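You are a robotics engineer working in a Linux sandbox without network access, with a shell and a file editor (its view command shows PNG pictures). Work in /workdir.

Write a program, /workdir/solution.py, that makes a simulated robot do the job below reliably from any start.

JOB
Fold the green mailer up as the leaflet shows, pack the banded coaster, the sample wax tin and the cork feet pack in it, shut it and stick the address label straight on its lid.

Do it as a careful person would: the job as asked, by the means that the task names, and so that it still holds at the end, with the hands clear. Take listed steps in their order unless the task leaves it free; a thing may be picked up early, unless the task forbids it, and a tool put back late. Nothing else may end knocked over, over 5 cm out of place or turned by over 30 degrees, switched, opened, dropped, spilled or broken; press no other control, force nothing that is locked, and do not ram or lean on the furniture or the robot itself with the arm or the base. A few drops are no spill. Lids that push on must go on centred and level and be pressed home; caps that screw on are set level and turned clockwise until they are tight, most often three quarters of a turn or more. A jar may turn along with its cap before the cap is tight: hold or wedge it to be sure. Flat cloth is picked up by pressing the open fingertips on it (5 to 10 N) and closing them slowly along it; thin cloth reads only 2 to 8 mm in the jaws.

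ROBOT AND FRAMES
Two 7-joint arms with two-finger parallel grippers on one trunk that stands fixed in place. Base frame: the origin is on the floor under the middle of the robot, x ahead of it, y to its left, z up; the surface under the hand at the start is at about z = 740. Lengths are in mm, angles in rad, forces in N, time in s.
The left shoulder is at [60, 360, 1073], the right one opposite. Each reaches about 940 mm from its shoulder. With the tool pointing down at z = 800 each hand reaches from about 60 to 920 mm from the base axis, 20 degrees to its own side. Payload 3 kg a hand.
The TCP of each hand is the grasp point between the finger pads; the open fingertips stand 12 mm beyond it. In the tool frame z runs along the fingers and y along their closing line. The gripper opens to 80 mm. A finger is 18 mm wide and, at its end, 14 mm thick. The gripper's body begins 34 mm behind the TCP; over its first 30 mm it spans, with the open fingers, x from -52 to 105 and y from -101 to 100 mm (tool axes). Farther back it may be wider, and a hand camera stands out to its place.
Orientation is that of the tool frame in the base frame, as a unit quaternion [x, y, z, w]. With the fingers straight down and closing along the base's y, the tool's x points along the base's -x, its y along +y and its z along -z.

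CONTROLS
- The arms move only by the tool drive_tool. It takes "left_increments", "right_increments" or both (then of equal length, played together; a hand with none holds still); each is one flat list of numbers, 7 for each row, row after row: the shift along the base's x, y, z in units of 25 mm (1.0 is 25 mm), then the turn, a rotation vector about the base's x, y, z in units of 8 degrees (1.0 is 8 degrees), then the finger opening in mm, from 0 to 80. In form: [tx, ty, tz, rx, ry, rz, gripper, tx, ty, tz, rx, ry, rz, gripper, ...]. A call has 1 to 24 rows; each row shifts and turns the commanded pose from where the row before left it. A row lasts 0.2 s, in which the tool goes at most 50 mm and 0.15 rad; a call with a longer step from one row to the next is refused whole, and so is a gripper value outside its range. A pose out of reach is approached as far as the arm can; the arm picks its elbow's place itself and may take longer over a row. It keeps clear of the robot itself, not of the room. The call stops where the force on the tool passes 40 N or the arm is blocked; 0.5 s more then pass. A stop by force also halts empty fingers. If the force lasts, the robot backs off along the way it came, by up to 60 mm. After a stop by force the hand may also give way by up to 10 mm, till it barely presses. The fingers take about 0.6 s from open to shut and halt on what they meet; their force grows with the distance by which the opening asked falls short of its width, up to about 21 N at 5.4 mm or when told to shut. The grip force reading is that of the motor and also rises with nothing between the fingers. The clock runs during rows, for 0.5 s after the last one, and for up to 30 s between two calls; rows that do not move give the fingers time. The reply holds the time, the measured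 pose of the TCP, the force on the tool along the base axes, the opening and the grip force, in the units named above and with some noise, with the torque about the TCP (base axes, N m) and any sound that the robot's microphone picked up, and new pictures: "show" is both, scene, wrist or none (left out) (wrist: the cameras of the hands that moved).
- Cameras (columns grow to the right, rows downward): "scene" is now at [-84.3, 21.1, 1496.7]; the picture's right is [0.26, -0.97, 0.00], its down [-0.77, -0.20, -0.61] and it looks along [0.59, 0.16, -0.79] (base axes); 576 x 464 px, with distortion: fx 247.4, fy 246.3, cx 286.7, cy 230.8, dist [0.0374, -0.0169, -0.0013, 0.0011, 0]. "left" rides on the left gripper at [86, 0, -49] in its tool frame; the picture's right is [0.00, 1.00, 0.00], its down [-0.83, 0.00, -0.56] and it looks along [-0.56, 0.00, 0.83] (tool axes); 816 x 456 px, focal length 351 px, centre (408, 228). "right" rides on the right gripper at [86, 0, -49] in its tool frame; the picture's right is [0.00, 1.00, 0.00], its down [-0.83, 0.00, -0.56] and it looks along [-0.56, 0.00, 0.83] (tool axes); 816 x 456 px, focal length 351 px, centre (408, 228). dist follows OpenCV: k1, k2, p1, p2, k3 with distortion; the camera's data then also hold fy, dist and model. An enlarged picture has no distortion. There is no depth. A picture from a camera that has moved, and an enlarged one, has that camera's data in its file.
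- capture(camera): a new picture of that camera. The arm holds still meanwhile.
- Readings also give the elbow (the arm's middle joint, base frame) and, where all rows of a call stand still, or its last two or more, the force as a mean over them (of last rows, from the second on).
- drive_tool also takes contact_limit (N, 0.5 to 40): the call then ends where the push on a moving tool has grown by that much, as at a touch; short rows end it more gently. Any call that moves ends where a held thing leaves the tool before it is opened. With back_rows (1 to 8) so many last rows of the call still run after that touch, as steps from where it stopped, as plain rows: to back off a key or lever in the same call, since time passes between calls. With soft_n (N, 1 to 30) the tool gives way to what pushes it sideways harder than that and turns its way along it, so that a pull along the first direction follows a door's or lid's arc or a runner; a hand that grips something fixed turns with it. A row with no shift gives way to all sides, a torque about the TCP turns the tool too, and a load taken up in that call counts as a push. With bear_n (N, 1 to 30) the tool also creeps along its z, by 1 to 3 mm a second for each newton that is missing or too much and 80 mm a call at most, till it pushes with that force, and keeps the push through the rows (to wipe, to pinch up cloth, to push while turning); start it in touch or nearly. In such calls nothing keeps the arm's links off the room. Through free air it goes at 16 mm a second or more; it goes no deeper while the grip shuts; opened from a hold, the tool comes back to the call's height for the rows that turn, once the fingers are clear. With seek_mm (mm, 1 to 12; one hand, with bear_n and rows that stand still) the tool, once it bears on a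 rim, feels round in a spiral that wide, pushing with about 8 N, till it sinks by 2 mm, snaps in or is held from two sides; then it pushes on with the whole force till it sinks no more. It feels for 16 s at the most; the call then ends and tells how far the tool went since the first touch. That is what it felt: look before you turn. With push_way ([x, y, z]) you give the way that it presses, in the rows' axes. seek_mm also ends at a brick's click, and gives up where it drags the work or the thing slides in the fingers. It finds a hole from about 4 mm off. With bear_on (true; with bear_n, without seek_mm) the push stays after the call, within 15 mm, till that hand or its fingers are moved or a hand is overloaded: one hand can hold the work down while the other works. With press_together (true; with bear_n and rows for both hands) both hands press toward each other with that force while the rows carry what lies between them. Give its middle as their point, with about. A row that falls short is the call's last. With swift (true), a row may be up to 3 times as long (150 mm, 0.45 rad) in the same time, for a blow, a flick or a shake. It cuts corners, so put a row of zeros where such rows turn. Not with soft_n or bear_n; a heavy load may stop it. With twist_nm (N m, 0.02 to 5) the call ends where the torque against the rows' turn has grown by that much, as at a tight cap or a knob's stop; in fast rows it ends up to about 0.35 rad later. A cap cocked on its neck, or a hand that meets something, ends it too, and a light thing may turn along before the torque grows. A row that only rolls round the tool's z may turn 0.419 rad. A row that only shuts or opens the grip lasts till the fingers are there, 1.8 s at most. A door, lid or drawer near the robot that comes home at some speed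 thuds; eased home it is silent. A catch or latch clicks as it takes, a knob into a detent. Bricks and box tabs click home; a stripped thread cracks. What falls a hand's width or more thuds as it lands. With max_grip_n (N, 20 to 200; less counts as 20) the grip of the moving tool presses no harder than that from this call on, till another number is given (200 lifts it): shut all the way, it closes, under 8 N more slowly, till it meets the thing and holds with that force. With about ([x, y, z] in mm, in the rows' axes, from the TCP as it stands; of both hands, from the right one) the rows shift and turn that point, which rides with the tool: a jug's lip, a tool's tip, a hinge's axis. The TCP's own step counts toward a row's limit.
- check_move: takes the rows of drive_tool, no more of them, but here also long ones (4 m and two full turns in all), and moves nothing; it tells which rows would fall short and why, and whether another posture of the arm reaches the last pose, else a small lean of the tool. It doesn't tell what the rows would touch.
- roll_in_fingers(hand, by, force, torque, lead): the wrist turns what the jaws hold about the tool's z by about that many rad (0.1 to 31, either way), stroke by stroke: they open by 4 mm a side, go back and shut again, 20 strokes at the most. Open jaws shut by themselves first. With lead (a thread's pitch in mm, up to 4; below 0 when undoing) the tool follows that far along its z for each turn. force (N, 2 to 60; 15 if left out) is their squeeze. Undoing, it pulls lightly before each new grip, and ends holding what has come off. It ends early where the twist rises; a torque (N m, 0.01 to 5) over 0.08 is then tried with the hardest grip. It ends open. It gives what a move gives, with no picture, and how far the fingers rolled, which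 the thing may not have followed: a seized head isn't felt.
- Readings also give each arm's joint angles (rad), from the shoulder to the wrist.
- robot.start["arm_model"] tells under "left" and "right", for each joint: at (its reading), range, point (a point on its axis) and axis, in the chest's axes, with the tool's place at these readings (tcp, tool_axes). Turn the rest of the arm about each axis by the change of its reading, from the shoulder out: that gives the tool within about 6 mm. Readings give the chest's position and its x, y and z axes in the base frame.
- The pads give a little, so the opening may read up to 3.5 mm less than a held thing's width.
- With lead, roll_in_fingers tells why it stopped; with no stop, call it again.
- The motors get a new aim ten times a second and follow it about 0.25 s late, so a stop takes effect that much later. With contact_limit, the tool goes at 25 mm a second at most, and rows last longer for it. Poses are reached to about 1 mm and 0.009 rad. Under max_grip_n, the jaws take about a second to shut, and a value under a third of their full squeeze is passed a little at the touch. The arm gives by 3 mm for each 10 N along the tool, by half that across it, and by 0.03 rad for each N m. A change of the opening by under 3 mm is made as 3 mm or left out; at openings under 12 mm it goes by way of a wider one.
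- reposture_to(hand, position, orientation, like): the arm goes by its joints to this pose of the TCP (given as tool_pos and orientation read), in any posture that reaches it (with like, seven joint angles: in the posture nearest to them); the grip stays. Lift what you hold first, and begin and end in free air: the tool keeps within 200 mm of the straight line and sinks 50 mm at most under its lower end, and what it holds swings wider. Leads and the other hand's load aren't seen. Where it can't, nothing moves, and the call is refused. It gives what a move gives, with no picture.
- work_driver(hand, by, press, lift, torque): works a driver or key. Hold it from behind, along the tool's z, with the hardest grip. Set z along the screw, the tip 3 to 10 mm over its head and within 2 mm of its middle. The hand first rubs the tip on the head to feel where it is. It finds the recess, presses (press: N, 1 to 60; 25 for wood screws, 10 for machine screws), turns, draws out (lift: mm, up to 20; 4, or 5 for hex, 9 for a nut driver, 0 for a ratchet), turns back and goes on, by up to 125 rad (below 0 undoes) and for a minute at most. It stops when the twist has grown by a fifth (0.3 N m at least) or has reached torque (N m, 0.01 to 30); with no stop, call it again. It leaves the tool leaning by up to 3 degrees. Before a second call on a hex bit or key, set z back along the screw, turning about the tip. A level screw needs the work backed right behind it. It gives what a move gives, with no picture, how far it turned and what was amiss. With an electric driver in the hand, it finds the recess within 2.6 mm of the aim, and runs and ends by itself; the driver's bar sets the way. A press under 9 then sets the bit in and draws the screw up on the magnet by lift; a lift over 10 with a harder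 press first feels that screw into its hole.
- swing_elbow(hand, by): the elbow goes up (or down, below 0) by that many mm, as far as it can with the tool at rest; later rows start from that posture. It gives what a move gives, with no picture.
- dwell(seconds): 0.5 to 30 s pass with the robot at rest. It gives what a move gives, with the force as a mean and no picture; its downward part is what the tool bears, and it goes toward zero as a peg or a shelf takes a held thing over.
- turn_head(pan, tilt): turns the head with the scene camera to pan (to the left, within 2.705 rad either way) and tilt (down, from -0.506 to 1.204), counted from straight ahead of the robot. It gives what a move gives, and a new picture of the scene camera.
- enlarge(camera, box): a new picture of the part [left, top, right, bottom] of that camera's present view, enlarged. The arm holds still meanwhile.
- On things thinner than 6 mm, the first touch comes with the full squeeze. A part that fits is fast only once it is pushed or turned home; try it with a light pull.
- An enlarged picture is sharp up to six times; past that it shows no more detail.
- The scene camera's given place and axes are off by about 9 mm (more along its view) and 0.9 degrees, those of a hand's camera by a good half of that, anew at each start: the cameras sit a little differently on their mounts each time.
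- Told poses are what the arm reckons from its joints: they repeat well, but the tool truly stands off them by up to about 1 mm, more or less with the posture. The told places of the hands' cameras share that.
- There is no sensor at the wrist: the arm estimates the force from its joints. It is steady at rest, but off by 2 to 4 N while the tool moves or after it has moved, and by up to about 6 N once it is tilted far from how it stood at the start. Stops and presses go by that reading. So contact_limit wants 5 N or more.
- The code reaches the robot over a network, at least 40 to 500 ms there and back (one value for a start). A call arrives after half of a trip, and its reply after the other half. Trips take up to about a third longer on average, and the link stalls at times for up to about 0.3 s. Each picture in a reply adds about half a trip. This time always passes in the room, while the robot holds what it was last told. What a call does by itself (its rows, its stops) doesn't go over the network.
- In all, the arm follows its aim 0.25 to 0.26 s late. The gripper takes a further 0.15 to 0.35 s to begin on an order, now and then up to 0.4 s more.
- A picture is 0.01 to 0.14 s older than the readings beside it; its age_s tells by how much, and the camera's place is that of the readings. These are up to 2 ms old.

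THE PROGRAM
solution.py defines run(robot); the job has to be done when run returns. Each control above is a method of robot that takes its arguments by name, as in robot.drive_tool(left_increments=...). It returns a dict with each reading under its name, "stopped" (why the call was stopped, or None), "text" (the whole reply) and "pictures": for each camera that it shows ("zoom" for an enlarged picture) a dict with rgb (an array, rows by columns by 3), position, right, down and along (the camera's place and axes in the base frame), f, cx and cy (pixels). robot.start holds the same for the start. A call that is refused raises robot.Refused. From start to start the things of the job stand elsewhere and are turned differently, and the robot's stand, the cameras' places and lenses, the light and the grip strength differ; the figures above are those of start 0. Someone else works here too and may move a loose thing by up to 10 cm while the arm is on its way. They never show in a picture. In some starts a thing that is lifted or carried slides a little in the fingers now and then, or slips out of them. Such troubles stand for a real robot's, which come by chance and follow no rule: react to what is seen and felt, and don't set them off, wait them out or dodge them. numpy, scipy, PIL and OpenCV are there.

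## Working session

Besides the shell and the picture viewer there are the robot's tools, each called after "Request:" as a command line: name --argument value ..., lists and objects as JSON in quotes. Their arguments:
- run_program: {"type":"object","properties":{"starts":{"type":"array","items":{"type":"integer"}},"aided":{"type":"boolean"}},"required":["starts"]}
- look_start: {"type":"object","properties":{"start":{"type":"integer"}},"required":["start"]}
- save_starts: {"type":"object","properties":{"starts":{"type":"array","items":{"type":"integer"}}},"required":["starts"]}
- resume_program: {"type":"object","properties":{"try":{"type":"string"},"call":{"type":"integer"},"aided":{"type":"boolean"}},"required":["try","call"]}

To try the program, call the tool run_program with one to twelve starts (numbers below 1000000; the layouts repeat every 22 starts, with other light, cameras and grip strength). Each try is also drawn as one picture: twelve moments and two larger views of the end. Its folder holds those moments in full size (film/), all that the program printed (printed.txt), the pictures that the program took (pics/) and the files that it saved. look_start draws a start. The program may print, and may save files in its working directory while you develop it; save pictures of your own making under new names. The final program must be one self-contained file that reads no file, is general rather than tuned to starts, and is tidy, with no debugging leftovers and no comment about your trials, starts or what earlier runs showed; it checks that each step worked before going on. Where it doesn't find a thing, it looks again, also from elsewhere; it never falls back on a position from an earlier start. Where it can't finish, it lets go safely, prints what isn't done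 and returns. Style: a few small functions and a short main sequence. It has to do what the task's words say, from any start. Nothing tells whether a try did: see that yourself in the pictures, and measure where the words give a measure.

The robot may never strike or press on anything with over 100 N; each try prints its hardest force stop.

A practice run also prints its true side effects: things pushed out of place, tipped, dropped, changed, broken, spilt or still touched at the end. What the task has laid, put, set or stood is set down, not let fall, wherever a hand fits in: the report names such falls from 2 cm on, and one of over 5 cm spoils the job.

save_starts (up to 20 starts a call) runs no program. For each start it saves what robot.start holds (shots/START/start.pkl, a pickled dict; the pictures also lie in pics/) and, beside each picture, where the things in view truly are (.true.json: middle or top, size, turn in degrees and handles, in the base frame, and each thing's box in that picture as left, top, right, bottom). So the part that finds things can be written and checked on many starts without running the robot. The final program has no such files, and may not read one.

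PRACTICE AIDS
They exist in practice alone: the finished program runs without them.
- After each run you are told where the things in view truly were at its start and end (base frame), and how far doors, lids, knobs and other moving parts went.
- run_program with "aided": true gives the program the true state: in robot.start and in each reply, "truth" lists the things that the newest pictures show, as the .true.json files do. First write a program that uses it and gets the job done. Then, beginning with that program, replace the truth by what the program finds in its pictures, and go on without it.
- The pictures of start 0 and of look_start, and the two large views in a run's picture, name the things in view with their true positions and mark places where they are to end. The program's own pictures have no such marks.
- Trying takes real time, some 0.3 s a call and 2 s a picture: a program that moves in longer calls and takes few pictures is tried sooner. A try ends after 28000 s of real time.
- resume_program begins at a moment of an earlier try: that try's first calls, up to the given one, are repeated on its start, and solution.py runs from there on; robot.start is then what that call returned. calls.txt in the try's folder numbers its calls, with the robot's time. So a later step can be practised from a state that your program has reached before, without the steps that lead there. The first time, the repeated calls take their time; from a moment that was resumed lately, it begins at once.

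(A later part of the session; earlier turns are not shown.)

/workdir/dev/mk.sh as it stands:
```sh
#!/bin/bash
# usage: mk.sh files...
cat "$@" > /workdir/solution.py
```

Request:
run_program --starts '[88,89,90,91,92,93,94,95,96,97,98,99]' --aided true

```text
start 88: the program ran to its end; ended at 223 s after 135 calls; force stops 0; side effects: pk label is still touched; picture: runs/132_start88/film.png
truly, at the start (base frame, mm): green mailer middle [469.0, 180.0, 741.0], turned -64.0 degrees; banded coaster middle [320.0, 432.0, 791.0], turned -90.0 degrees; green mailer inside top [473.0, 182.0, 743.0], turned -64.0 degrees; sample wax tin middle [639.0, 539.0, 748.0], turned -21.0 degrees; cork feet pack middle [426.0, 489.0, 748.0], turned -139.0 degrees; address label middle [408.0, -210.0, 815.0], turned -100.0 degrees; green mailer right outer wall middle [530.0, 57.0, 741.0], turned to 0.0 degrees (shut 90.0, open 0.0); green mailer right front ear middle [440.0, 22.0, 741.0], turned to -0.0 degrees (shut 90.0, open 0.0); green mailer right wall top middle [546.0, 24.0, 741.0], turned to 0.0 degrees (shut 90.0, open 0.0); green mailer front wall middle [382.0, 137.0, 741.0], turned to 0.0 degrees (shut 90.0, open 0.0); green mailer right inner wall middle [562.0, -9.0, 741.0], turned to 0.0 degrees (shut 90.0, open 0.0); green mailer right back ear middle [612.0, 107.0, 741.0], turned to 0.0 degrees (shut 90.0, open 0.0); green mailer back wall middle [557.0, 223.0, 741.0], turned to -0.0 degrees (shut 90.0, open 0.0); coaster stand middle [320.0, 432.0, 748.0], turned -54.0 degrees; green mailer right lid wing middle [695.0, 161.0, 741.0], turned to 0.0 degrees (shut 90.0, open 0.0); green mailer left front ear middle [326.0, 253.0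, 741.0], turned to -0.0 degrees (shut 90.0, open 0.0)
truly, at the end (base frame, mm): green mailer middle [469.0, 180.0, 741.0], turned -64.0 degrees; banded coaster middle [483.0, 147.0, 749.0], turned -63.0 degrees; green mailer inside top [473.0, 182.0, 743.0], turned -64.0 degrees; sample wax tin middle [486.0, 164.0, 763.0], turned 65.0 degrees; cork feet pack middle [440.0, 230.0, 751.0], turned -154.0 degrees; address label middle [354.0, 553.0, 1063.0], turned 163.0 degrees
truly, parts that move: green mailer right outer wall turns from 90 (shut) to 0 (open) degrees: 0 at the start, 0 to 0 on the way, 0 at the end; green mailer right front ear turns from 90 (shut) to 0 (open) degrees: -0 at the start, -0 to -0 on the way, 0 at the end; green mailer right wall top turns from 90 (shut) to 0 (open) degrees: 0 at the start, 0 to 0 on the way, -0 at the end; green mailer front wall turns from 90 (shut) to 0 (open) degrees: 0 at the start, 0 to 0 on the way, 0 at the end; green mailer right inner wall turns from 90 (shut) to 0 (open) degrees: 0 at the start, 0 to 0 on the way, -0 at the end; green mailer right back ear turns from 90 (shut) to 0 (open) degrees: 0 at the start, 0 to 0 on the way, 0 at the end; green mailer back wall turns from 90 (shut) to 0 (open) degrees: -0 at the start, -0 to -0 on the way, 0 at the end; green mailer right lid wing turns from 90 (shut) to 0 (open) degrees: 0 at the start, 0 to 0 on the way, 0 at the end

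start 89: the program ran to its end; ended at 258 s after 143 calls; force stops 0; side effects: pk label is still touched; picture: runs/132_start89/film.png
truly, at the start (base frame, mm): green mailer middle [410.0, 85.0, 741.0], turned -99.0 degrees; banded coaster middle [322.0, 318.0, 791.0], turned -90.0 degrees; green mailer inside top [414.0, 84.0, 743.0], turned -99.0 degrees; sample wax tin middle [341.0, 425.0, 748.0], turned -175.0 degrees; cork feet pack middle [503.0, 432.0, 748.0], turned 126.0 degrees; address label middle [426.0, -325.0, 815.0], turned -77.0 degrees; coaster stand middle [322.0, 318.0, 748.0], turned -80.0 degrees; green mailer left inner wall middle [443.0, 292.0, 741.0], turned to 0.0 degrees (shut 90.0, open 0.0); green mailer left wall top middle [437.0, 257.0, 741.0], turned to 0.0 degrees (shut 90.0, open 0.0); green mailer left outer wall middle [432.0, 220.0, 741.0], turned to 0.0 degrees (shut 90.0, open 0.0); green mailer left front ear middle [335.0, 227.0, 741.0], turned to -0.0 degrees (shut 90.0, open 0.0); green mailer left back ear middle [525.0, 197.0, 741.0], turned to 0.0 degrees (shut 90.0, open 0.0); green mailer right outer wall middle [389.0, -50.0, 741.0], turned to 0.0 degrees (shut 90.0, open 0.0); green mailer right wall top middle [383.0, -87.0, 741.0], turned to 0.0 degrees (shut 90.0, open 0.0); green mailer right back ear middle [485.0, -57.0, 741.0], turned to 0.0 degrees (shut 90.0, open 0.0); green mailer right inner wall middle [378.0, -123.0, 741.0], turned to 0.0 degrees (shut 90.0, open 0.0)
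truly, at the end (base frame, mm): green mailer middle [410.0, 85.0, 741.0], turned -99.0 degrees; green mailer inside top [414.0, 84.0, 743.0], turned -99.0 degrees; sample wax tin middle [413.0, 60.0, 751.0], turned 25.0 degrees; cork feet pack middle [419.0, 143.0, 751.0], turned 171.0 degrees; address label middle [353.0, 553.0, 1065.0], turned 163.0 degrees; label feeder middle [451.0, -319.0, 777.0], turned -77.0 degrees
truly, parts that move: green mailer left inner wall turns from 90 (shut) to 0 (open) degrees: 0 at the start, 0 to 0 on the way, -0 at the end; green mailer left wall top turns from 90 (shut) to 0 (open) degrees: 0 at the start, 0 to 0 on the way, -0 at the end; green mailer left outer wall turns from 90 (shut) to 0 (open) degrees: 0 at the start, 0 to 0 on the way, 0 at the end; green mailer left front ear turns from 90 (shut) to 0 (open) degrees: -0 at the start, -0 to -0 on the way, -0 at the end; green mailer left back ear turns from 90 (shut) to 0 (open) degrees: 0 at the start, 0 to 0 on the way, 0 at the end; green mailer right outer wall turns from 90 (shut) to 0 (open) degrees: 0 at the start, 0 to 0 on the way, 0 at the end; green mailer right wall top turns from 90 (shut) to 0 (open) degrees: 0 at the start, 0 to 0 on the way, -0 at the end; green mailer right back ear turns from 90 (shut) to 0 (open) degrees: 0 at the start, 0 to 0 on the way, 0 at the end

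start 90: the program ran to its end; ended at 209 s after 124 calls; force stops 0; side effects: pk label is still touched; picture: runs/132_start90/film.png
truly, at the start (base frame, mm): green mailer middle [491.0, 54.0, 741.0], turned -98.0 degrees; banded coaster middle [526.0, 348.0, 791.0], turned -90.0 degrees; green mailer inside top [495.0, 53.0, 743.0], turned -98.0 degrees; sample wax tin middle [662.0, 256.0, 748.0], turned -100.0 degrees; cork feet pack middle [572.0, 501.0, 748.0], turned 42.0 degrees; address label middle [445.0, -299.0, 815.0], turned -97.0 degrees; coaster stand middle [526.0, 348.0, 748.0], turned -113.0 degrees; green mailer left inner wall middle [520.0, 262.0, 741.0], turned to 0.0 degrees (shut 90.0, open 0.0); green mailer left wall top middle [515.0, 226.0, 741.0], turned to 0.0 degrees (shut 90.0, open 0.0); green mailer left outer wall middle [510.0, 189.0, 741.0], turned to 0.0 degrees (shut 90.0, open 0.0); green mailer right front ear middle [377.0, -60.0, 741.0], turned to -0.0 degrees (shut 90.0, open 0.0); green mailer right outer wall middle [471.0, -82.0, 741.0], turned to 0.0 degrees (shut 90.0, open 0.0); green mailer left back ear middle [604.0, 168.0, 741.0], turned to 0.0 degrees (shut 90.0, open 0.0); green mailer right wall top middle [466.0, -118.0, 741.0], turned to 0.0 degrees (shut 90.0, open 0.0); green mailer front wall middle [394.0, 67.0, 741.0], turned to 0.0 degrees (shut 90.0, open 0.0); green mailer right inner wall middle [461.0, -154.0, 741.0], turned to 0.0 degrees (shut 90.0, open 0.0)
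truly, at the end (base frame, mm): green mailer middle [491.0, 54.0, 741.0], turned -98.0 degrees; banded coaster middle [482.0, 18.0, 749.0], turned -98.0 degrees; green mailer inside top [495.0, 53.0, 743.0], turned -98.0 degrees; sample wax tin middle [496.0, 28.0, 763.0], turned -47.0 degrees; cork feet pack middle [498.0, 110.0, 751.0], turned -8.0 degrees; address label middle [355.0, 552.0, 1064.0], turned 163.0 degrees
truly, parts that move: green mailer left inner wall turns from 90 (shut) to 0 (open) degrees: 0 at the start, 0 to 0 on the way, -0 at the end; green mailer left wall top turns from 90 (shut) to 0 (open) degrees: 0 at the start, 0 to 0 on the way, -0 at the end; green mailer left outer wall turns from 90 (shut) to 0 (open) degrees: 0 at the start, 0 to 0 on the way, 0 at the end; green mailer right front ear turns from 90 (shut) to 0 (open) degrees: -0 at the start, -0 to -0 on the way, 0 at the end; green mailer right outer wall turns from 90 (shut) to 0 (open) degrees: 0 at the start, 0 to 0 on the way, 0 at the end; green mailer left back ear turns from 90 (shut) to 0 (open) degrees: 0 at the start, 0 to 0 on the way, 0 at the end; green mailer right wall top turns from 90 (shut) to 0 (open) degrees: 0 at the start, 0 to 0 on the way, -0 at the end; green mailer front wall turns from 90 (shut) to 0 (open) degrees: 0 at the start, 0 to 0 on the way, 0 at the end

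start 91: the program ran to its end; ended at 223 s after 127 calls; force stops 0; side effects: pk label is still touched; picture: runs/132_start91/film.png
truly, at the start (base frame, mm): green mailer middle [497.0, -46.0, 741.0], turned -65.0 degrees; banded coaster middle [435.0, 243.0, 791.0], turned -90.0 degrees; green mailer inside top [500.0, -44.0, 743.0], turned -65.0 degrees; sample wax tin middle [462.0, 342.0, 748.0], turned -66.0 degrees; cork feet pack middle [631.0, 312.0, 748.0], turned -113.0 degrees; address label middle [555.0, -417.0, 815.0], turned -112.0 degrees; coaster stand middle [435.0, 243.0, 748.0], turned -110.0 degrees; green mailer left back ear middle [529.0, 111.0, 741.0], turned to 0.0 degrees (shut 90.0, open 0.0); green mailer left lid wing middle [622.0, 143.0, 741.0], turned to 0.0 degrees (shut 90.0, open 0.0); green mailer right back ear middle [639.0, -121.0, 741.0], turned to 0.0 degrees (shut 90.0, open 0.0); green mailer left inner wall middle [407.0, 144.0, 741.0], turned to 0.0 degrees (shut 90.0, open 0.0); green mailer left wall top middle [422.0, 111.0, 741.0], turned to 0.0 degrees (shut 90.0, open 0.0); green mailer right wall top middle [571.0, -203.0, 741.0], turned to 0.0 degrees (shut 90.0, open 0.0); green mailer right outer wall middle [555.0, -170.0, 741.0], turned to 0.0 degrees (shut 90.0, open 0.0); green mailer right inner wall middle [587.0, -236.0, 741.0], turned to 0.0 degrees (shut 90.0, open 0.0); green mailer left outer wall middle [438.0, 78.0, 741.0], turned to 0.0 degrees (shut 90.0, open 0.0)
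truly, at the end (base frame, mm): green mailer middle [497.0, -46.0, 741.0], turned -65.0 degrees; banded coaster middle [511.0, -73.0, 749.0], turned -65.0 degrees; green mailer inside top [500.0, -44.0, 743.0], turned -65.0 degrees; sample wax tin middle [517.0, -65.0, 763.0], turned 19.0 degrees; cork feet pack middle [471.0, 6.0, 751.0], turned -154.0 degrees; address label middle [353.0, 552.0, 1062.0], turned 163.0 degrees; label feeder middle [579.0, -427.0, 777.0], turned -112.0 degrees
truly, parts that move: green mailer left back ear turns from 90 (shut) to 0 (open) degrees: 0 at the start, 0 to 0 on the way, 0 at the end; green mailer left lid wing turns from 90 (shut) to 0 (open) degrees: 0 at the start, 0 to 0 on the way, 0 at the end; green mailer right back ear turns from 90 (shut) to 0 (open) degrees: 0 at the start, 0 to 0 on the way, 0 at the end; green mailer left inner wall turns from 90 (shut) to 0 (open) degrees: 0 at the start, 0 to 0 on the way, -0 at the end; green mailer left wall top turns from 90 (shut) to 0 (open) degrees: 0 at the start, 0 to 0 on the way, -0 at the end; green mailer right wall top turns from 90 (shut) to 0 (open) degrees: 0 at the start, 0 to 0 on the way, -0 at the end; green mailer right outer wall turns from 90 (shut) to 0 (open) degrees: 0 at the start, 0 to 0 on the way, 0 at the end; green mailer right inner wall turns from 90 (shut) to 0 (open) degrees: 0 at the start, 0 to 0 on the way, -0 at the end

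start 92: the program ran to its end; ended at 219 s after 126 calls; force stops 0; side effects: pk label is still touched; picture: runs/132_start92/film.png
truly, at the start (base frame, mm): green mailer middle [387.0, 52.0, 741.0], turned -81.0 degrees; banded coaster middle [392.0, 388.0, 791.0], turned -90.0 degrees; green mailer inside top [391.0, 53.0, 743.0], turned -81.0 degrees; sample wax tin middle [553.0, 413.0, 748.0], turned 11.0 degrees; cork feet pack middle [515.0, 297.0, 748.0], turned 0.0 degrees; address label middle [443.0, -343.0, 815.0], turned -120.0 degrees; green mailer right back ear middle [503.0, -60.0, 741.0], turned to 0.0 degrees (shut 90.0, open 0.0); green mailer right outer wall middle [409.0, -83.0, 741.0], turned to 0.0 degrees (shut 90.0, open 0.0); green mailer right wall top middle [415.0, -120.0, 741.0], turned to 0.0 degrees (shut 90.0, open 0.0); green mailer right inner wall middle [421.0, -156.0, 741.0], turned to 0.0 degrees (shut 90.0, open 0.0); green mailer right lid wing middle [598.0, -33.0, 741.0], turned to 0.0 degrees (shut 90.0, open 0.0); green mailer back wall middle [484.0, 68.0, 741.0], turned to -0.0 degrees (shut 90.0, open 0.0); green mailer right front ear middle [313.0, -91.0, 741.0], turned to -0.0 degrees (shut 90.0, open 0.0); green mailer lid middle [578.0, 83.0, 741.0], turned to -0.0 degrees (shut 90.0, open 0.0); green mailer front wall middle [291.0, 36.0, 741.0], turned to 0.0 degrees (shut 90.0, open 0.0); coaster stand middle [392.0, 388.0, 748.0], turned -64.0 degrees
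truly, at the end (base frame, mm): green mailer middle [387.0, 52.0, 741.0], turned -81.0 degrees; banded coaster middle [390.0, 18.0, 749.0], turned -80.0 degrees; green mailer inside top [391.0, 53.0, 743.0], turned -81.0 degrees; sample wax tin middle [402.0, 28.0, 763.0], turned 82.0 degrees; cork feet pack middle [377.0, 109.0, 751.0], turned 9.0 degrees; address label middle [353.0, 553.0, 1062.0], turned 163.0 degrees; label feeder middle [466.0, -357.0, 777.0], turned -120.0 degrees
truly, parts that move: green mailer right back ear turns from 90 (shut) to 0 (open) degrees: 0 at the start, 0 to 0 on the way, 0 at the end; green mailer right outer wall turns from 90 (shut) to 0 (open) degrees: 0 at the start, 0 to 0 on the way, 0 at the end; green mailer right wall top turns from 90 (shut) to 0 (open) degrees: 0 at the start, 0 to 0 on the way, -0 at the end; green mailer right inner wall turns from 90 (shut) to 0 (open) degrees: 0 at the start, 0 to 0 on the way, -0 at the end; green mailer right lid wing turns from 90 (shut) to 0 (open) degrees: 0 at the start, 0 to 0 on the way, 0 at the end; green mailer back wall turns from 90 (shut) to 0 (open) degrees: -0 at the start, -0 to -0 on the way, 0 at the end; green mailer right front ear turns from 90 (shut) to 0 (open) degrees: -0 at the start, -0 to -0 on the way, 0 at the end; green mailer lid turns from 90 (shut) to 0 (open) degrees: -0 at the start, -0 to -0 on the way, -0 at the end

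start 93: the program ran to its end; ended at 215 s after 123 calls; force stops 0; side effects: pk label is still touched; picture: runs/132_start93/film.png
truly, at the start (base frame, mm): green mailer middle [527.0, -107.0, 741.0], turned -69.0 degrees; banded coaster middle [553.0, 321.0, 791.0], turned -90.0 degrees; green mailer inside top [531.0, -106.0, 743.0], turned -69.0 degrees; sample wax tin middle [553.0, 146.0, 748.0], turned 117.0 degrees; cork feet pack middle [635.0, 195.0, 748.0], turned -90.0 degrees; address label middle [499.0, -471.0, 815.0], turned -102.0 degrees; coaster stand middle [553.0, 321.0, 748.0], turned -91.0 degrees; green mailer right wall top middle [591.0, -269.0, 741.0], turned to 0.0 degrees (shut 90.0, open 0.0); green mailer right back ear middle [664.0, -192.0, 741.0], turned to 0.0 degrees (shut 90.0, open 0.0); green mailer right inner wall middle [604.0, -303.0, 741.0], turned to 0.0 degrees (shut 90.0, open 0.0); green mailer right outer wall middle [578.0, -235.0, 741.0], turned to 0.0 degrees (shut 90.0, open 0.0); mailer leaflet middle [782.0, -448.0, 873.0], turned -90.0 degrees; green mailer right lid wing middle [751.0, -145.0, 741.0], turned to 0.0 degrees (shut 90.0, open 0.0); green mailer right front ear middle [485.0, -262.0, 741.0], turned to -0.0 degrees (shut 90.0, open 0.0); green mailer back wall middle [618.0, -71.0, 741.0], turned to -0.0 degrees (shut 90.0, open 0.0); green mailer left lid wing middle [665.0, 73.0, 741.0], turned to 0.0 degrees (shut 90.0, open 0.0)
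truly, at the end (base frame, mm): green mailer middle [527.0, -107.0, 741.0], turned -69.0 degrees; banded coaster middle [539.0, -138.0, 749.0], turned -69.0 degrees; green mailer inside top [531.0, -106.0, 743.0], turned -69.0 degrees; sample wax tin middle [547.0, -128.0, 763.0], turned 169.0 degrees; cork feet pack middle [507.0, -54.0, 751.0], turned 21.0 degrees; address label middle [357.0, 552.0, 1064.0], turned 163.0 degrees; label feeder middle [525.0, -476.0, 777.0], turned -102.0 degrees
truly, parts that move: green mailer right wall top turns from 90 (shut) to 0 (open) degrees: 0 at the start, 0 to 0 on the way, -0 at the end; green mailer right back ear turns from 90 (shut) to 0 (open) degrees: 0 at the start, 0 to 0 on the way, 0 at the end; green mailer right inner wall turns from 90 (shut) to 0 (open) degrees: 0 at the start, 0 to 0 on the way, -0 at the end; green mailer right outer wall turns from 90 (shut) to 0 (open) degrees: 0 at the start, 0 to 0 on the way, 0 at the end; green mailer right lid wing turns from 90 (shut) to 0 (open) degrees: 0 at the start, 0 to 0 on the way, 0 at the end; green mailer right front ear turns from 90 (shut) to 0 (open) degrees: -0 at the start, -0 to -0 on the way, 0 at the end; green mailer back wall turns from 90 (shut) to 0 (open) degrees: -0 at the start, -0 to -0 on the way, 0 at the end; green mailer left lid wing turns from 90 (shut) to 0 (open) degrees: 0 at the start, 0 to 0 on the way, 0 at the end

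start 94: the program ran to its end; ended at 223 s after 130 calls; force stops 0; side effects: pk label is still touched; picture: runs/132_start94/film.png
truly, at the start (base frame, mm): green mailer middle [411.0, 77.0, 741.0], turned -110.0 degrees; banded coaster middle [441.0, 392.0, 791.0], turned 0.0 degrees; green mailer inside top [414.0, 76.0, 743.0], turned -110.0 degrees; sample wax tin middle [311.0, 281.0, 748.0], turned 62.0 degrees; cork feet pack middle [730.0, 258.0, 748.0], turned -16.0 degrees; address label middle [445.0, -346.0, 815.0], turned -95.0 degrees; green mailer right lid wing middle [553.0, -100.0, 741.0], turned to 0.0 degrees (shut 90.0, open 0.0); green mailer lid middle [592.0, 11.0, 741.0], turned to -0.0 degrees (shut 90.0, open 0.0); green mailer right back ear middle [457.0, -77.0, 741.0], turned to 0.0 degrees (shut 90.0, open 0.0); green mailer back wall middle [502.0, 44.0, 741.0], turned to -0.0 degrees (shut 90.0, open 0.0); green mailer tuck flap middle [679.0, -21.0, 741.0], turned to -0.0 degrees (shut 90.0, open 0.0); green mailer left inner wall middle [483.0, 275.0, 741.0], turned to 0.0 degrees (shut 90.0, open 0.0); green mailer left wall top middle [470.0, 240.0, 741.0], turned to 0.0 degrees (shut 90.0, open 0.0); coaster stand middle [441.0, 392.0, 748.0], turned -77.0 degrees; green mailer left outer wall middle [458.0, 206.0, 741.0], turned to 0.0 degrees (shut 90.0, open 0.0); green mailer left front ear middle [364.0, 231.0, 741.0], turned to -0.0 degrees (shut 90.0, open 0.0)
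truly, at the end (base frame, mm): green mailer middle [411.0, 77.0, 741.0], turned -110.0 degrees; banded coaster middle [397.0, 49.0, 749.0], turned -110.0 degrees; green mailer inside top [414.0, 76.0, 743.0], turned -110.0 degrees; sample wax tin middle [410.0, 50.0, 763.0], turned -108.0 degrees; cork feet pack middle [431.0, 132.0, 751.0], turned -20.0 degrees; address label middle [354.0, 553.0, 1065.0], turned 163.0 degrees; label feeder middle [471.0, -348.0, 777.0], turned -95.0 degrees
truly, parts that move: green mailer right lid wing turns from 90 (shut) to 0 (open) degrees: 0 at the start, 0 to 0 on the way, 0 at the end; green mailer lid turns from 90 (shut) to 0 (open) degrees: -0 at the start, -0 to -0 on the way, -0 at the end; green mailer right back ear turns from 90 (shut) to 0 (open) degrees: 0 at the start, 0 to 0 on the way, 0 at the end; green mailer back wall turns from 90 (shut) to 0 (open) degrees: -0 at the start, -0 to -0 on the way, 0 at the end; green mailer tuck flap turns from 90 (shut) to 0 (open) degrees: -0 at the start, -0 to -0 on the way, -0 at the end; green mailer left inner wall turns from 90 (shut) to 0 (open) degrees: 0 at the start, 0 to 0 on the way, -0 at the end; green mailer left wall top turns from 90 (shut) to 0 (open) degrees: 0 at the start, 0 to 0 on the way, -0 at the end; green mailer left outer wall turns from 90 (shut) to 0 (open) degrees: 0 at the start, 0 to 0 on the way, 0 at the end

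start 95: the program ran to its end; ended at 263 s after 155 calls; force stops 0; side effects: pk label is still touched; picture: runs/132_start95/film.png
truly, at the start (base frame, mm): green mailer middle [489.0, 59.0, 741.0], turned -64.0 degrees; banded coaster middle [512.0, 380.0, 791.0], turned -90.0 degrees; green mailer inside top [492.0, 61.0, 743.0], turned -64.0 degrees; sample wax tin middle [748.0, 360.0, 748.0], turned -171.0 degrees; cork feet pack middle [472.0, 540.0, 748.0], turned 27.0 degrees; address label middle [499.0, -302.0, 815.0], turned -59.0 degrees; green mailer right outer wall middle [550.0, -64.0, 741.0], turned to 0.0 degrees (shut 90.0, open 0.0); green mailer right wall top middle [566.0, -97.0, 741.0], turned to 0.0 degrees (shut 90.0, open 0.0); green mailer right front ear middle [460.0, -99.0, 741.0], turned to -0.0 degrees (shut 90.0, open 0.0); green mailer right inner wall middle [582.0, -129.0, 741.0], turned to 0.0 degrees (shut 90.0, open 0.0); green mailer right back ear middle [632.0, -13.0, 741.0], turned to 0.0 degrees (shut 90.0, open 0.0); green mailer front wall middle [401.0, 16.0, 741.0], turned to 0.0 degrees (shut 90.0, open 0.0); label feeder middle [522.0, -289.0, 777.0], turned -59.0 degrees; green mailer back wall middle [576.0, 102.0, 741.0], turned to -0.0 degrees (shut 90.0, open 0.0); green mailer right lid wing middle [715.0, 41.0, 741.0], turned to 0.0 degrees (shut 90.0, open 0.0); coaster stand middle [512.0, 380.0, 748.0], turned -91.0 degrees
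truly, at the end (base frame, mm): green mailer middle [489.0, 59.0, 741.0], turned -64.0 degrees; banded coaster middle [503.0, 27.0, 749.0], turned -64.0 degrees; green mailer inside top [492.0, 61.0, 743.0], turned -64.0 degrees; sample wax tin middle [508.0, 42.0, 763.0], turned -69.0 degrees; cork feet pack middle [461.0, 111.0, 751.0], turned 26.0 degrees; address label middle [353.0, 553.0, 1064.0], turned 163.0 degrees
truly, parts that move: green mailer right outer wall turns from 90 (shut) to 0 (open) degrees: 0 at the start, 0 to 0 on the way, 0 at the end; green mailer right wall top turns from 90 (shut) to 0 (open) degrees: 0 at the start, 0 to 0 on the way, -0 at the end; green mailer right front ear turns from 90 (shut) to 0 (open) degrees: -0 at the start, -0 to -0 on the way, 0 at the end; green mailer right inner wall turns from 90 (shut) to 0 (open) degrees: 0 at the start, 0 to 0 on the way, -0 at the end; green mailer right back ear turns from 90 (shut) to 0 (open) degrees: 0 at the start, 0 to 0 on the way, 0 at the end; green mailer front wall turns from 90 (shut) to 0 (open) degrees: 0 at the start, 0 to 0 on the way, 0 at the end; green mailer back wall turns from 90 (shut) to 0 (open) degrees: -0 at the start, -0 to -0 on the way, 0 at the end; green mailer right lid wing turns from 90 (shut) to 0 (open) degrees: 0 at the start, 0 to 0 on the way, 0 at the end

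start 96: the program ran to its end; ended at 254 s after 132 calls; force stops 0; side effects: pk label is still touched; picture: runs/132_start96/film.png
truly, at the start (base frame, mm): green mailer middle [521.0, -11.0, 741.0], turned -75.0 degrees; banded coaster middle [477.0, 285.0, 791.0], turned 0.0 degrees; green mailer inside top [524.0, -10.0, 743.0], turned -75.0 degrees; sample wax tin middle [613.0, 237.0, 748.0], turned -112.0 degrees; cork feet pack middle [812.0, 240.0, 748.0], turned 109.0 degrees; address label middle [443.0, -394.0, 815.0], turned -124.0 degrees; green mailer right outer wall middle [557.0, -143.0, 741.0], turned to 0.0 degrees (shut 90.0, open 0.0); green mailer right wall top middle [567.0, -179.0, 741.0], turned to 0.0 degrees (shut 90.0, open 0.0); green mailer right front ear middle [462.0, -161.0, 741.0], turned to -0.0 degrees (shut 90.0, open 0.0); coaster stand middle [477.0, 285.0, 748.0], turned -102.0 degrees; green mailer right inner wall middle [577.0, -214.0, 741.0], turned to 0.0 degrees (shut 90.0, open 0.0); green mailer left lid wing middle [677.0, 153.0, 741.0], turned to 0.0 degrees (shut 90.0, open 0.0); green mailer left back ear middle [579.0, 138.0, 741.0], turned to 0.0 degrees (shut 90.0, open 0.0); green mailer right back ear middle [648.0, -110.0, 741.0], turned to 0.0 degrees (shut 90.0, open 0.0); green mailer left inner wall middle [464.0, 191.0, 741.0], turned to 0.0 degrees (shut 90.0, open 0.0); green mailer front wall middle [427.0, -37.0, 741.0], turned to 0.0 degrees (shut 90.0, open 0.0)
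truly, at the end (base frame, mm): green mailer middle [521.0, -11.0, 741.0], turned -75.0 degrees; banded coaster middle [529.0, -43.0, 749.0], turned -74.0 degrees; green mailer inside top [524.0, -10.0, 743.0], turned -75.0 degrees; sample wax tin middle [536.0, -32.0, 763.0], turned -36.0 degrees; cork feet pack middle [494.0, -43.0, 763.0], turned 105.0 degrees; address label middle [354.0, 552.0, 1062.0], turned 163.0 degrees; label feeder middle [464.0, -409.0, 777.0], turned -123.0 degrees
truly, parts that move: green mailer right outer wall turns from 90 (shut) to 0 (open) degrees: 0 at the start, 0 to 0 on the way, 0 at the end; green mailer right wall top turns from 90 (shut) to 0 (open) degrees: 0 at the start, 0 to 0 on the way, -0 at the end; green mailer right front ear turns from 90 (shut) to 0 (open) degrees: -0 at the start, -0 to -0 on the way, 0 at the end; green mailer right inner wall turns from 90 (shut) to 0 (open) degrees: 0 at the start, 0 to 0 on the way, -0 at the end; green mailer left lid wing turns from 90 (shut) to 0 (open) degrees: 0 at the start, 0 to 0 on the way, 0 at the end; green mailer left back ear turns from 90 (shut) to 0 (open) degrees: 0 at the start, 0 to 0 on the way, 0 at the end; green mailer right back ear turns from 90 (shut) to 0 (open) degrees: 0 at the start, 0 to 0 on the way, 0 at the end; green mailer left inner wall turns from 90 (shut) to 0 (open) degrees: 0 at the start, 0 to 0 on the way, -0 at the end

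start 97: the program ran to its end; ended at 221 s after 126 calls; force stops 0; side effects: pk label is still touched; picture: runs/132_start97/film.png
truly, at the start (base frame, mm): green mailer middle [404.0, 37.0, 741.0], turned -80.0 degrees; banded coaster middle [400.0, 398.0, 791.0], turned -90.0 degrees; green mailer inside top [408.0, 37.0, 743.0], turned -80.0 degrees; sample wax tin middle [706.0, 225.0, 748.0], turned 0.0 degrees; cork feet pack middle [718.0, 389.0, 748.0], turned 110.0 degrees; address label middle [516.0, -324.0, 815.0], turned -77.0 degrees; green mailer right back ear middle [521.0, -74.0, 741.0], turned to 0.0 degrees (shut 90.0, open 0.0); green mailer right outer wall middle [427.0, -98.0, 741.0], turned to 0.0 degrees (shut 90.0, open 0.0); green mailer right wall top middle [434.0, -135.0, 741.0], turned to 0.0 degrees (shut 90.0, open 0.0); green mailer right inner wall middle [440.0, -170.0, 741.0], turned to 0.0 degrees (shut 90.0, open 0.0); green mailer back wall middle [500.0, 54.0, 741.0], turned to -0.0 degrees (shut 90.0, open 0.0); green mailer right lid wing middle [615.0, -45.0, 741.0], turned to 0.0 degrees (shut 90.0, open 0.0); green mailer right front ear middle [331.0, -107.0, 741.0], turned to -0.0 degrees (shut 90.0, open 0.0); green mailer lid middle [594.0, 70.0, 741.0], turned to -0.0 degrees (shut 90.0, open 0.0); green mailer front wall middle [308.0, 20.0, 741.0], turned to 0.0 degrees (shut 90.0, open 0.0); green mailer left back ear middle [476.0, 180.0, 741.0], turned to 0.0 degrees (shut 90.0, open 0.0)
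truly, at the end (base frame, mm): green mailer middle [404.0, 37.0, 741.0], turned -80.0 degrees; banded coaster middle [405.0, 0.0, 749.0], turned -80.0 degrees; green mailer inside top [408.0, 37.0, 743.0], turned -80.0 degrees; sample wax tin middle [417.0, 12.0, 763.0], turned 70.0 degrees; cork feet pack middle [393.0, 92.0, 751.0], turned -170.0 degrees; address label middle [355.0, 554.0, 1064.0], turned 163.0 degrees
truly, parts that move: green mailer right back ear turns from 90 (shut) to 0 (open) degrees: 0 at the start, 0 to 0 on the way, 0 at the end; green mailer right outer wall turns from 90 (shut) to 0 (open) degrees: 0 at the start, 0 to 0 on the way, 0 at the end; green mailer right wall top turns from 90 (shut) to 0 (open) degrees: 0 at the start, 0 to 0 on the way, -0 at the end; green mailer right inner wall turns from 90 (shut) to 0 (open) degrees: 0 at the start, 0 to 0 on the way, -0 at the end; green mailer back wall turns from 90 (shut) to 0 (open) degrees: -0 at the start, -0 to -0 on the way, -0 at the end; green mailer right lid wing turns from 90 (shut) to 0 (open) degrees: 0 at the start, 0 to 0 on the way, 0 at the end; green mailer right front ear turns from 90 (shut) to 0 (open) degrees: -0 at the start, -0 to -0 on the way, 0 at the end; green mailer lid turns from 90 (shut) to 0 (open) degrees: -0 at the start, -0 to -0 on the way, -0 at the end

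start 98: the program ran to its end; ended at 221 s after 126 calls; force stops 0; side effects: pk label is still touched; picture: runs/132_start98/film.png
truly, at the start (base frame, mm): green mailer middle [556.0, -48.0, 741.0], turned -72.0 degrees; banded coaster middle [490.0, 275.0, 791.0], turned -90.0 degrees; green mailer inside top [560.0, -47.0, 743.0], turned -72.0 degrees; sample wax tin middle [720.0, 340.0, 748.0], turned 175.0 degrees; cork feet pack middle [725.0, 265.0, 748.0], turned -153.0 degrees; address label middle [527.0, -386.0, 815.0], turned -78.0 degrees; green mailer right wall top middle [609.0, -214.0, 741.0], turned to 0.0 degrees (shut 90.0, open 0.0); green mailer right inner wall middle [620.0, -248.0, 741.0], turned to 0.0 degrees (shut 90.0, open 0.0); green mailer right outer wall middle [598.0, -179.0, 741.0], turned to 0.0 degrees (shut 90.0, open 0.0); green mailer right back ear middle [687.0, -141.0, 741.0], turned to 0.0 degrees (shut 90.0, open 0.0); green mailer right front ear middle [504.0, -200.0, 741.0], turned to -0.0 degrees (shut 90.0, open 0.0); label feeder middle [552.0, -380.0, 777.0], turned -78.0 degrees; green mailer right lid wing middle [777.0, -100.0, 741.0], turned to 0.0 degrees (shut 90.0, open 0.0); green mailer back wall middle [649.0, -18.0, 741.0], turned to -0.0 degrees (shut 90.0, open 0.0); green mailer front wall middle [464.0, -78.0, 741.0], turned to 0.0 degrees (shut 90.0, open 0.0); mailer leaflet middle [832.0, -398.0, 873.0], turned -90.0 degrees
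truly, at the end (base frame, mm): green mailer middle [556.0, -48.0, 741.0], turned -72.0 degrees; banded coaster middle [566.0, -80.0, 749.0], turned -72.0 degrees; green mailer inside top [560.0, -47.0, 743.0], turned -72.0 degrees; sample wax tin middle [573.0, -68.0, 763.0], turned -105.0 degrees; cork feet pack middle [538.0, 9.0, 751.0], turned -163.0 degrees; address label middle [353.0, 553.0, 1063.0], turned 163.0 degrees; label feeder middle [552.0, -380.0, 777.0], turned -78.0 degrees
truly, parts that move: green mailer right wall top turns from 90 (shut) to 0 (open) degrees: 0 at the start, 0 to 0 on the way, -0 at the end; green mailer right inner wall turns from 90 (shut) to 0 (open) degrees: 0 at the start, 0 to 0 on the way, -0 at the end; green mailer right outer wall turns from 90 (shut) to 0 (open) degrees: 0 at the start, 0 to 0 on the way, 0 at the end; green mailer right back ear turns from 90 (shut) to 0 (open) degrees: 0 at the start, 0 to 0 on the way, 0 at the end; green mailer right front ear turns from 90 (shut) to 0 (open) degrees: -0 at the start, -0 to -0 on the way, 0 at the end; green mailer right lid wing turns from 90 (shut) to 0 (open) degrees: 0 at the start, 0 to 0 on the way, 0 at the end; green mailer back wall turns from 90 (shut) to 0 (open) degrees: -0 at the start, -0 to -0 on the way, 0 at the end; green mailer front wall turns from 90 (shut) to 0 (open) degrees: 0 at the start, 0 to 0 on the way, 0 at the end

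start 99: the program ran to its end; ended at 226 s after 126 calls; force stops 0; side effects: pk label is still touched; picture: runs/132_start99/film.png
truly, at the start (base frame, mm): green mailer middle [512.0, -67.0, 741.0], turned -75.0 degrees; banded coaster middle [560.0, 291.0, 791.0], turned -90.0 degrees; green mailer inside top [516.0, -66.0, 743.0], turned -75.0 degrees; sample wax tin middle [700.0, 229.0, 748.0], turned 117.0 degrees; cork feet pack middle [837.0, 168.0, 748.0], turned -4.0 degrees; address label middle [531.0, -405.0, 815.0], turned -114.0 degrees; green mailer right wall top middle [557.0, -235.0, 741.0], turned to 0.0 degrees (shut 90.0, open 0.0); green mailer right outer wall middle [548.0, -199.0, 741.0], turned to 0.0 degrees (shut 90.0, open 0.0); green mailer right inner wall middle [567.0, -270.0, 741.0], turned to 0.0 degrees (shut 90.0, open 0.0); green mailer right front ear middle [452.0, -216.0, 741.0], turned to -0.0 degrees (shut 90.0, open 0.0); label feeder middle [555.0, -416.0, 777.0], turned -114.0 degrees; green mailer right back ear middle [638.0, -166.0, 741.0], turned to 0.0 degrees (shut 90.0, open 0.0); green mailer front wall middle [418.0, -92.0, 741.0], turned to 0.0 degrees (shut 90.0, open 0.0); coaster stand middle [560.0, 291.0, 748.0], turned -66.0 degrees; green mailer back wall middle [606.0, -41.0, 741.0], turned to -0.0 degrees (shut 90.0, open 0.0); green mailer right lid wing middle [730.0, -129.0, 741.0], turned to 0.0 degrees (shut 90.0, open 0.0)
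truly, at the end (base frame, mm): green mailer middle [512.0, -67.0, 741.0], turned -75.0 degrees; banded coaster middle [520.0, -101.0, 749.0], turned -74.0 degrees; green mailer inside top [516.0, -66.0, 743.0], turned -75.0 degrees; sample wax tin middle [524.0, -88.0, 763.0], turned -168.0 degrees; cork feet pack middle [492.0, -12.0, 751.0], turned 18.0 degrees; address label middle [355.0, 553.0, 1061.0], turned 163.0 degrees; label feeder middle [555.0, -417.0, 777.0], turned -113.0 degrees
truly, parts that move: green mailer right wall top turns from 90 (shut) to 0 (open) degrees: 0 at the start, 0 to 0 on the way, -0 at the end; green mailer right outer wall turns from 90 (shut) to 0 (open) degrees: 0 at the start, 0 to 0 on the way, 0 at the end; green mailer right inner wall turns from 90 (shut) to 0 (open) degrees: 0 at the start, 0 to 0 on the way, -0 at the end; green mailer right front ear turns from 90 (shut) to 0 (open) degrees: -0 at the start, -0 to -0 on the way, 0 at the end; green mailer right back ear turns from 90 (shut) to 0 (open) degrees: 0 at the start, 0 to 0 on the way, 0 at the end; green mailer front wall turns from 90 (shut) to 0 (open) degrees: 0 at the start, 0 to 0 on the way, 0 at the end; green mailer back wall turns from 90 (shut) to 0 (open) degrees: -0 at the start, -0 to -0 on the way, 0 at the end; green mailer right lid wing turns from 90 (shut) to 0 (open) degrees: 0 at the start, 0 to 0 on the way, 0 at the end
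```

```bash
cd /workdir; ls; wc -l src/*; cat mk.sh; cat src/t.py; cat src/w.py; cat log.sh; cat res.sh
```

```text
__pycache__
dev
log.sh
mk.sh
mock.sh
pics
res.sh
runs
shots
solution.py
src
src_bak1
src_bak2
src_bak3
start0
  337 src/a_base.py
  168 src/b_eyes.py
  311 src/b_model.py
  717 src/c_steps.py
  143 src/hook.py
   57 src/mock_eyes.py
    1 src/r.py
   22 src/t.py
   15 src/truth_eyes.py
    2 src/w.py
 1773 total
#!/bin/bash
# usage: mk.sh [extra files]  (dev build);  mk.sh final
cd /workdir/src
if [ "$1" = final ]; then cat a_base.py b_model.py b_eyes.py c_steps.py > /workdir/solution.py; else cat a_base.py b_model.py b_eyes.py c_steps.py hook.py "$@" > /workdir/solution.py; fi
python3 -m py_compile /workdir/solution.py
def inhand(rig, key, what):
    D = DEV; D.snap('left'); t = D.things.get(key, {}); p, T = rig.pose(LEFT)
    if t.get('t') != D.n: D.snap('scene'); t = D.things.get(key, {})
    print('HAND', key[:6], what, (vec(*t['centre']) - p) @ T if t.get('t') == D.n else '?', 'yaw %.0f' % ((t.get('yaw', 0) - np.degrees(np.arctan2(T[1, 0], T[0, 0])) + 45) % 90 - 45), 'tilt', t.get('tilt'), 'w', rig.width(LEFT))
_set_down = set_down
def set_down(rig, pose):
    inhand(rig, 'cork feet pack' if 'cork' in rig.lifted else 'sample wax tin' if 'tin' in rig.lifted else 'banded coaster', 'carried'); _set_down(rig, pose)
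def main(robot):
    global EYES
    rig = Rig(robot); let_go(rig); EYES = eyes = Eyes(rig); survey(rig, eyes); eyes.chart(); print('TABLE', eyes.table[:2])
    np.save('headroom.npy', eyes.table.headroom.astype(np.int16))
    for _, step, *details in STEPS[6:9]:
        try: attempt(rig, eyes, step, details)
        except Quit: let_go(rig)
    try:
        take_label(rig, eyes); inhand(rig, 'address label', 'lifted')
        rig.enter(LEFT, [pinch_pose(eyes.box, (0, 0, 170), 52, 0)]); inhand(rig, 'address label', 'carried')
        eyes.overview(eyes.box.at((0, 30, 130)), 130)
        rig.park(LEFT)
    except Snag as e: print('SNAG', e)
    robot.turn_head(pan=2.5, tilt=-0.4)
TRIES = 3
TRIES = 1
WATCH = ()
#!/bin/bash
# log.sh [n-th last runs] [width] [pattern]
for d in $(ls -d /workdir/runs/* | tail -${1:-1}); do echo $d; grep -v '^~' $d/log.txt | cut -f1 | grep -E "${3:-.}" | sed -E 's/prepare_side/prep/g; s/raise_walls/rw/g; s/first_wall/w1/g; s/second_wall/w2/g; s/crease_/c_/g' | cut -c1-${2:-200}; done
#!/bin/bash
# res.sh RUNDIR-prefix STEP [extra]: dev build that resumes at that step; prints the call
d=$(ls -d /workdir/runs/$1* | head -1); l=$(grep "^STEP $2 " $d/log.txt | tail -1)
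echo "RESUME = ($2, $(echo "$l" | cut -f2))" > /workdir/src/r.py; shift; shift; /workdir/mk.sh w.py r.py "$@"
n=$(grep '^END' $d/log.txt | sed -E 's/.*calls=//'); c=$(echo "$l" | cut -d' ' -f4); t=$(tail -1 $d/calls.txt | cut -d' ' -f1)
echo $(basename $d) call $((c + t - n))
```

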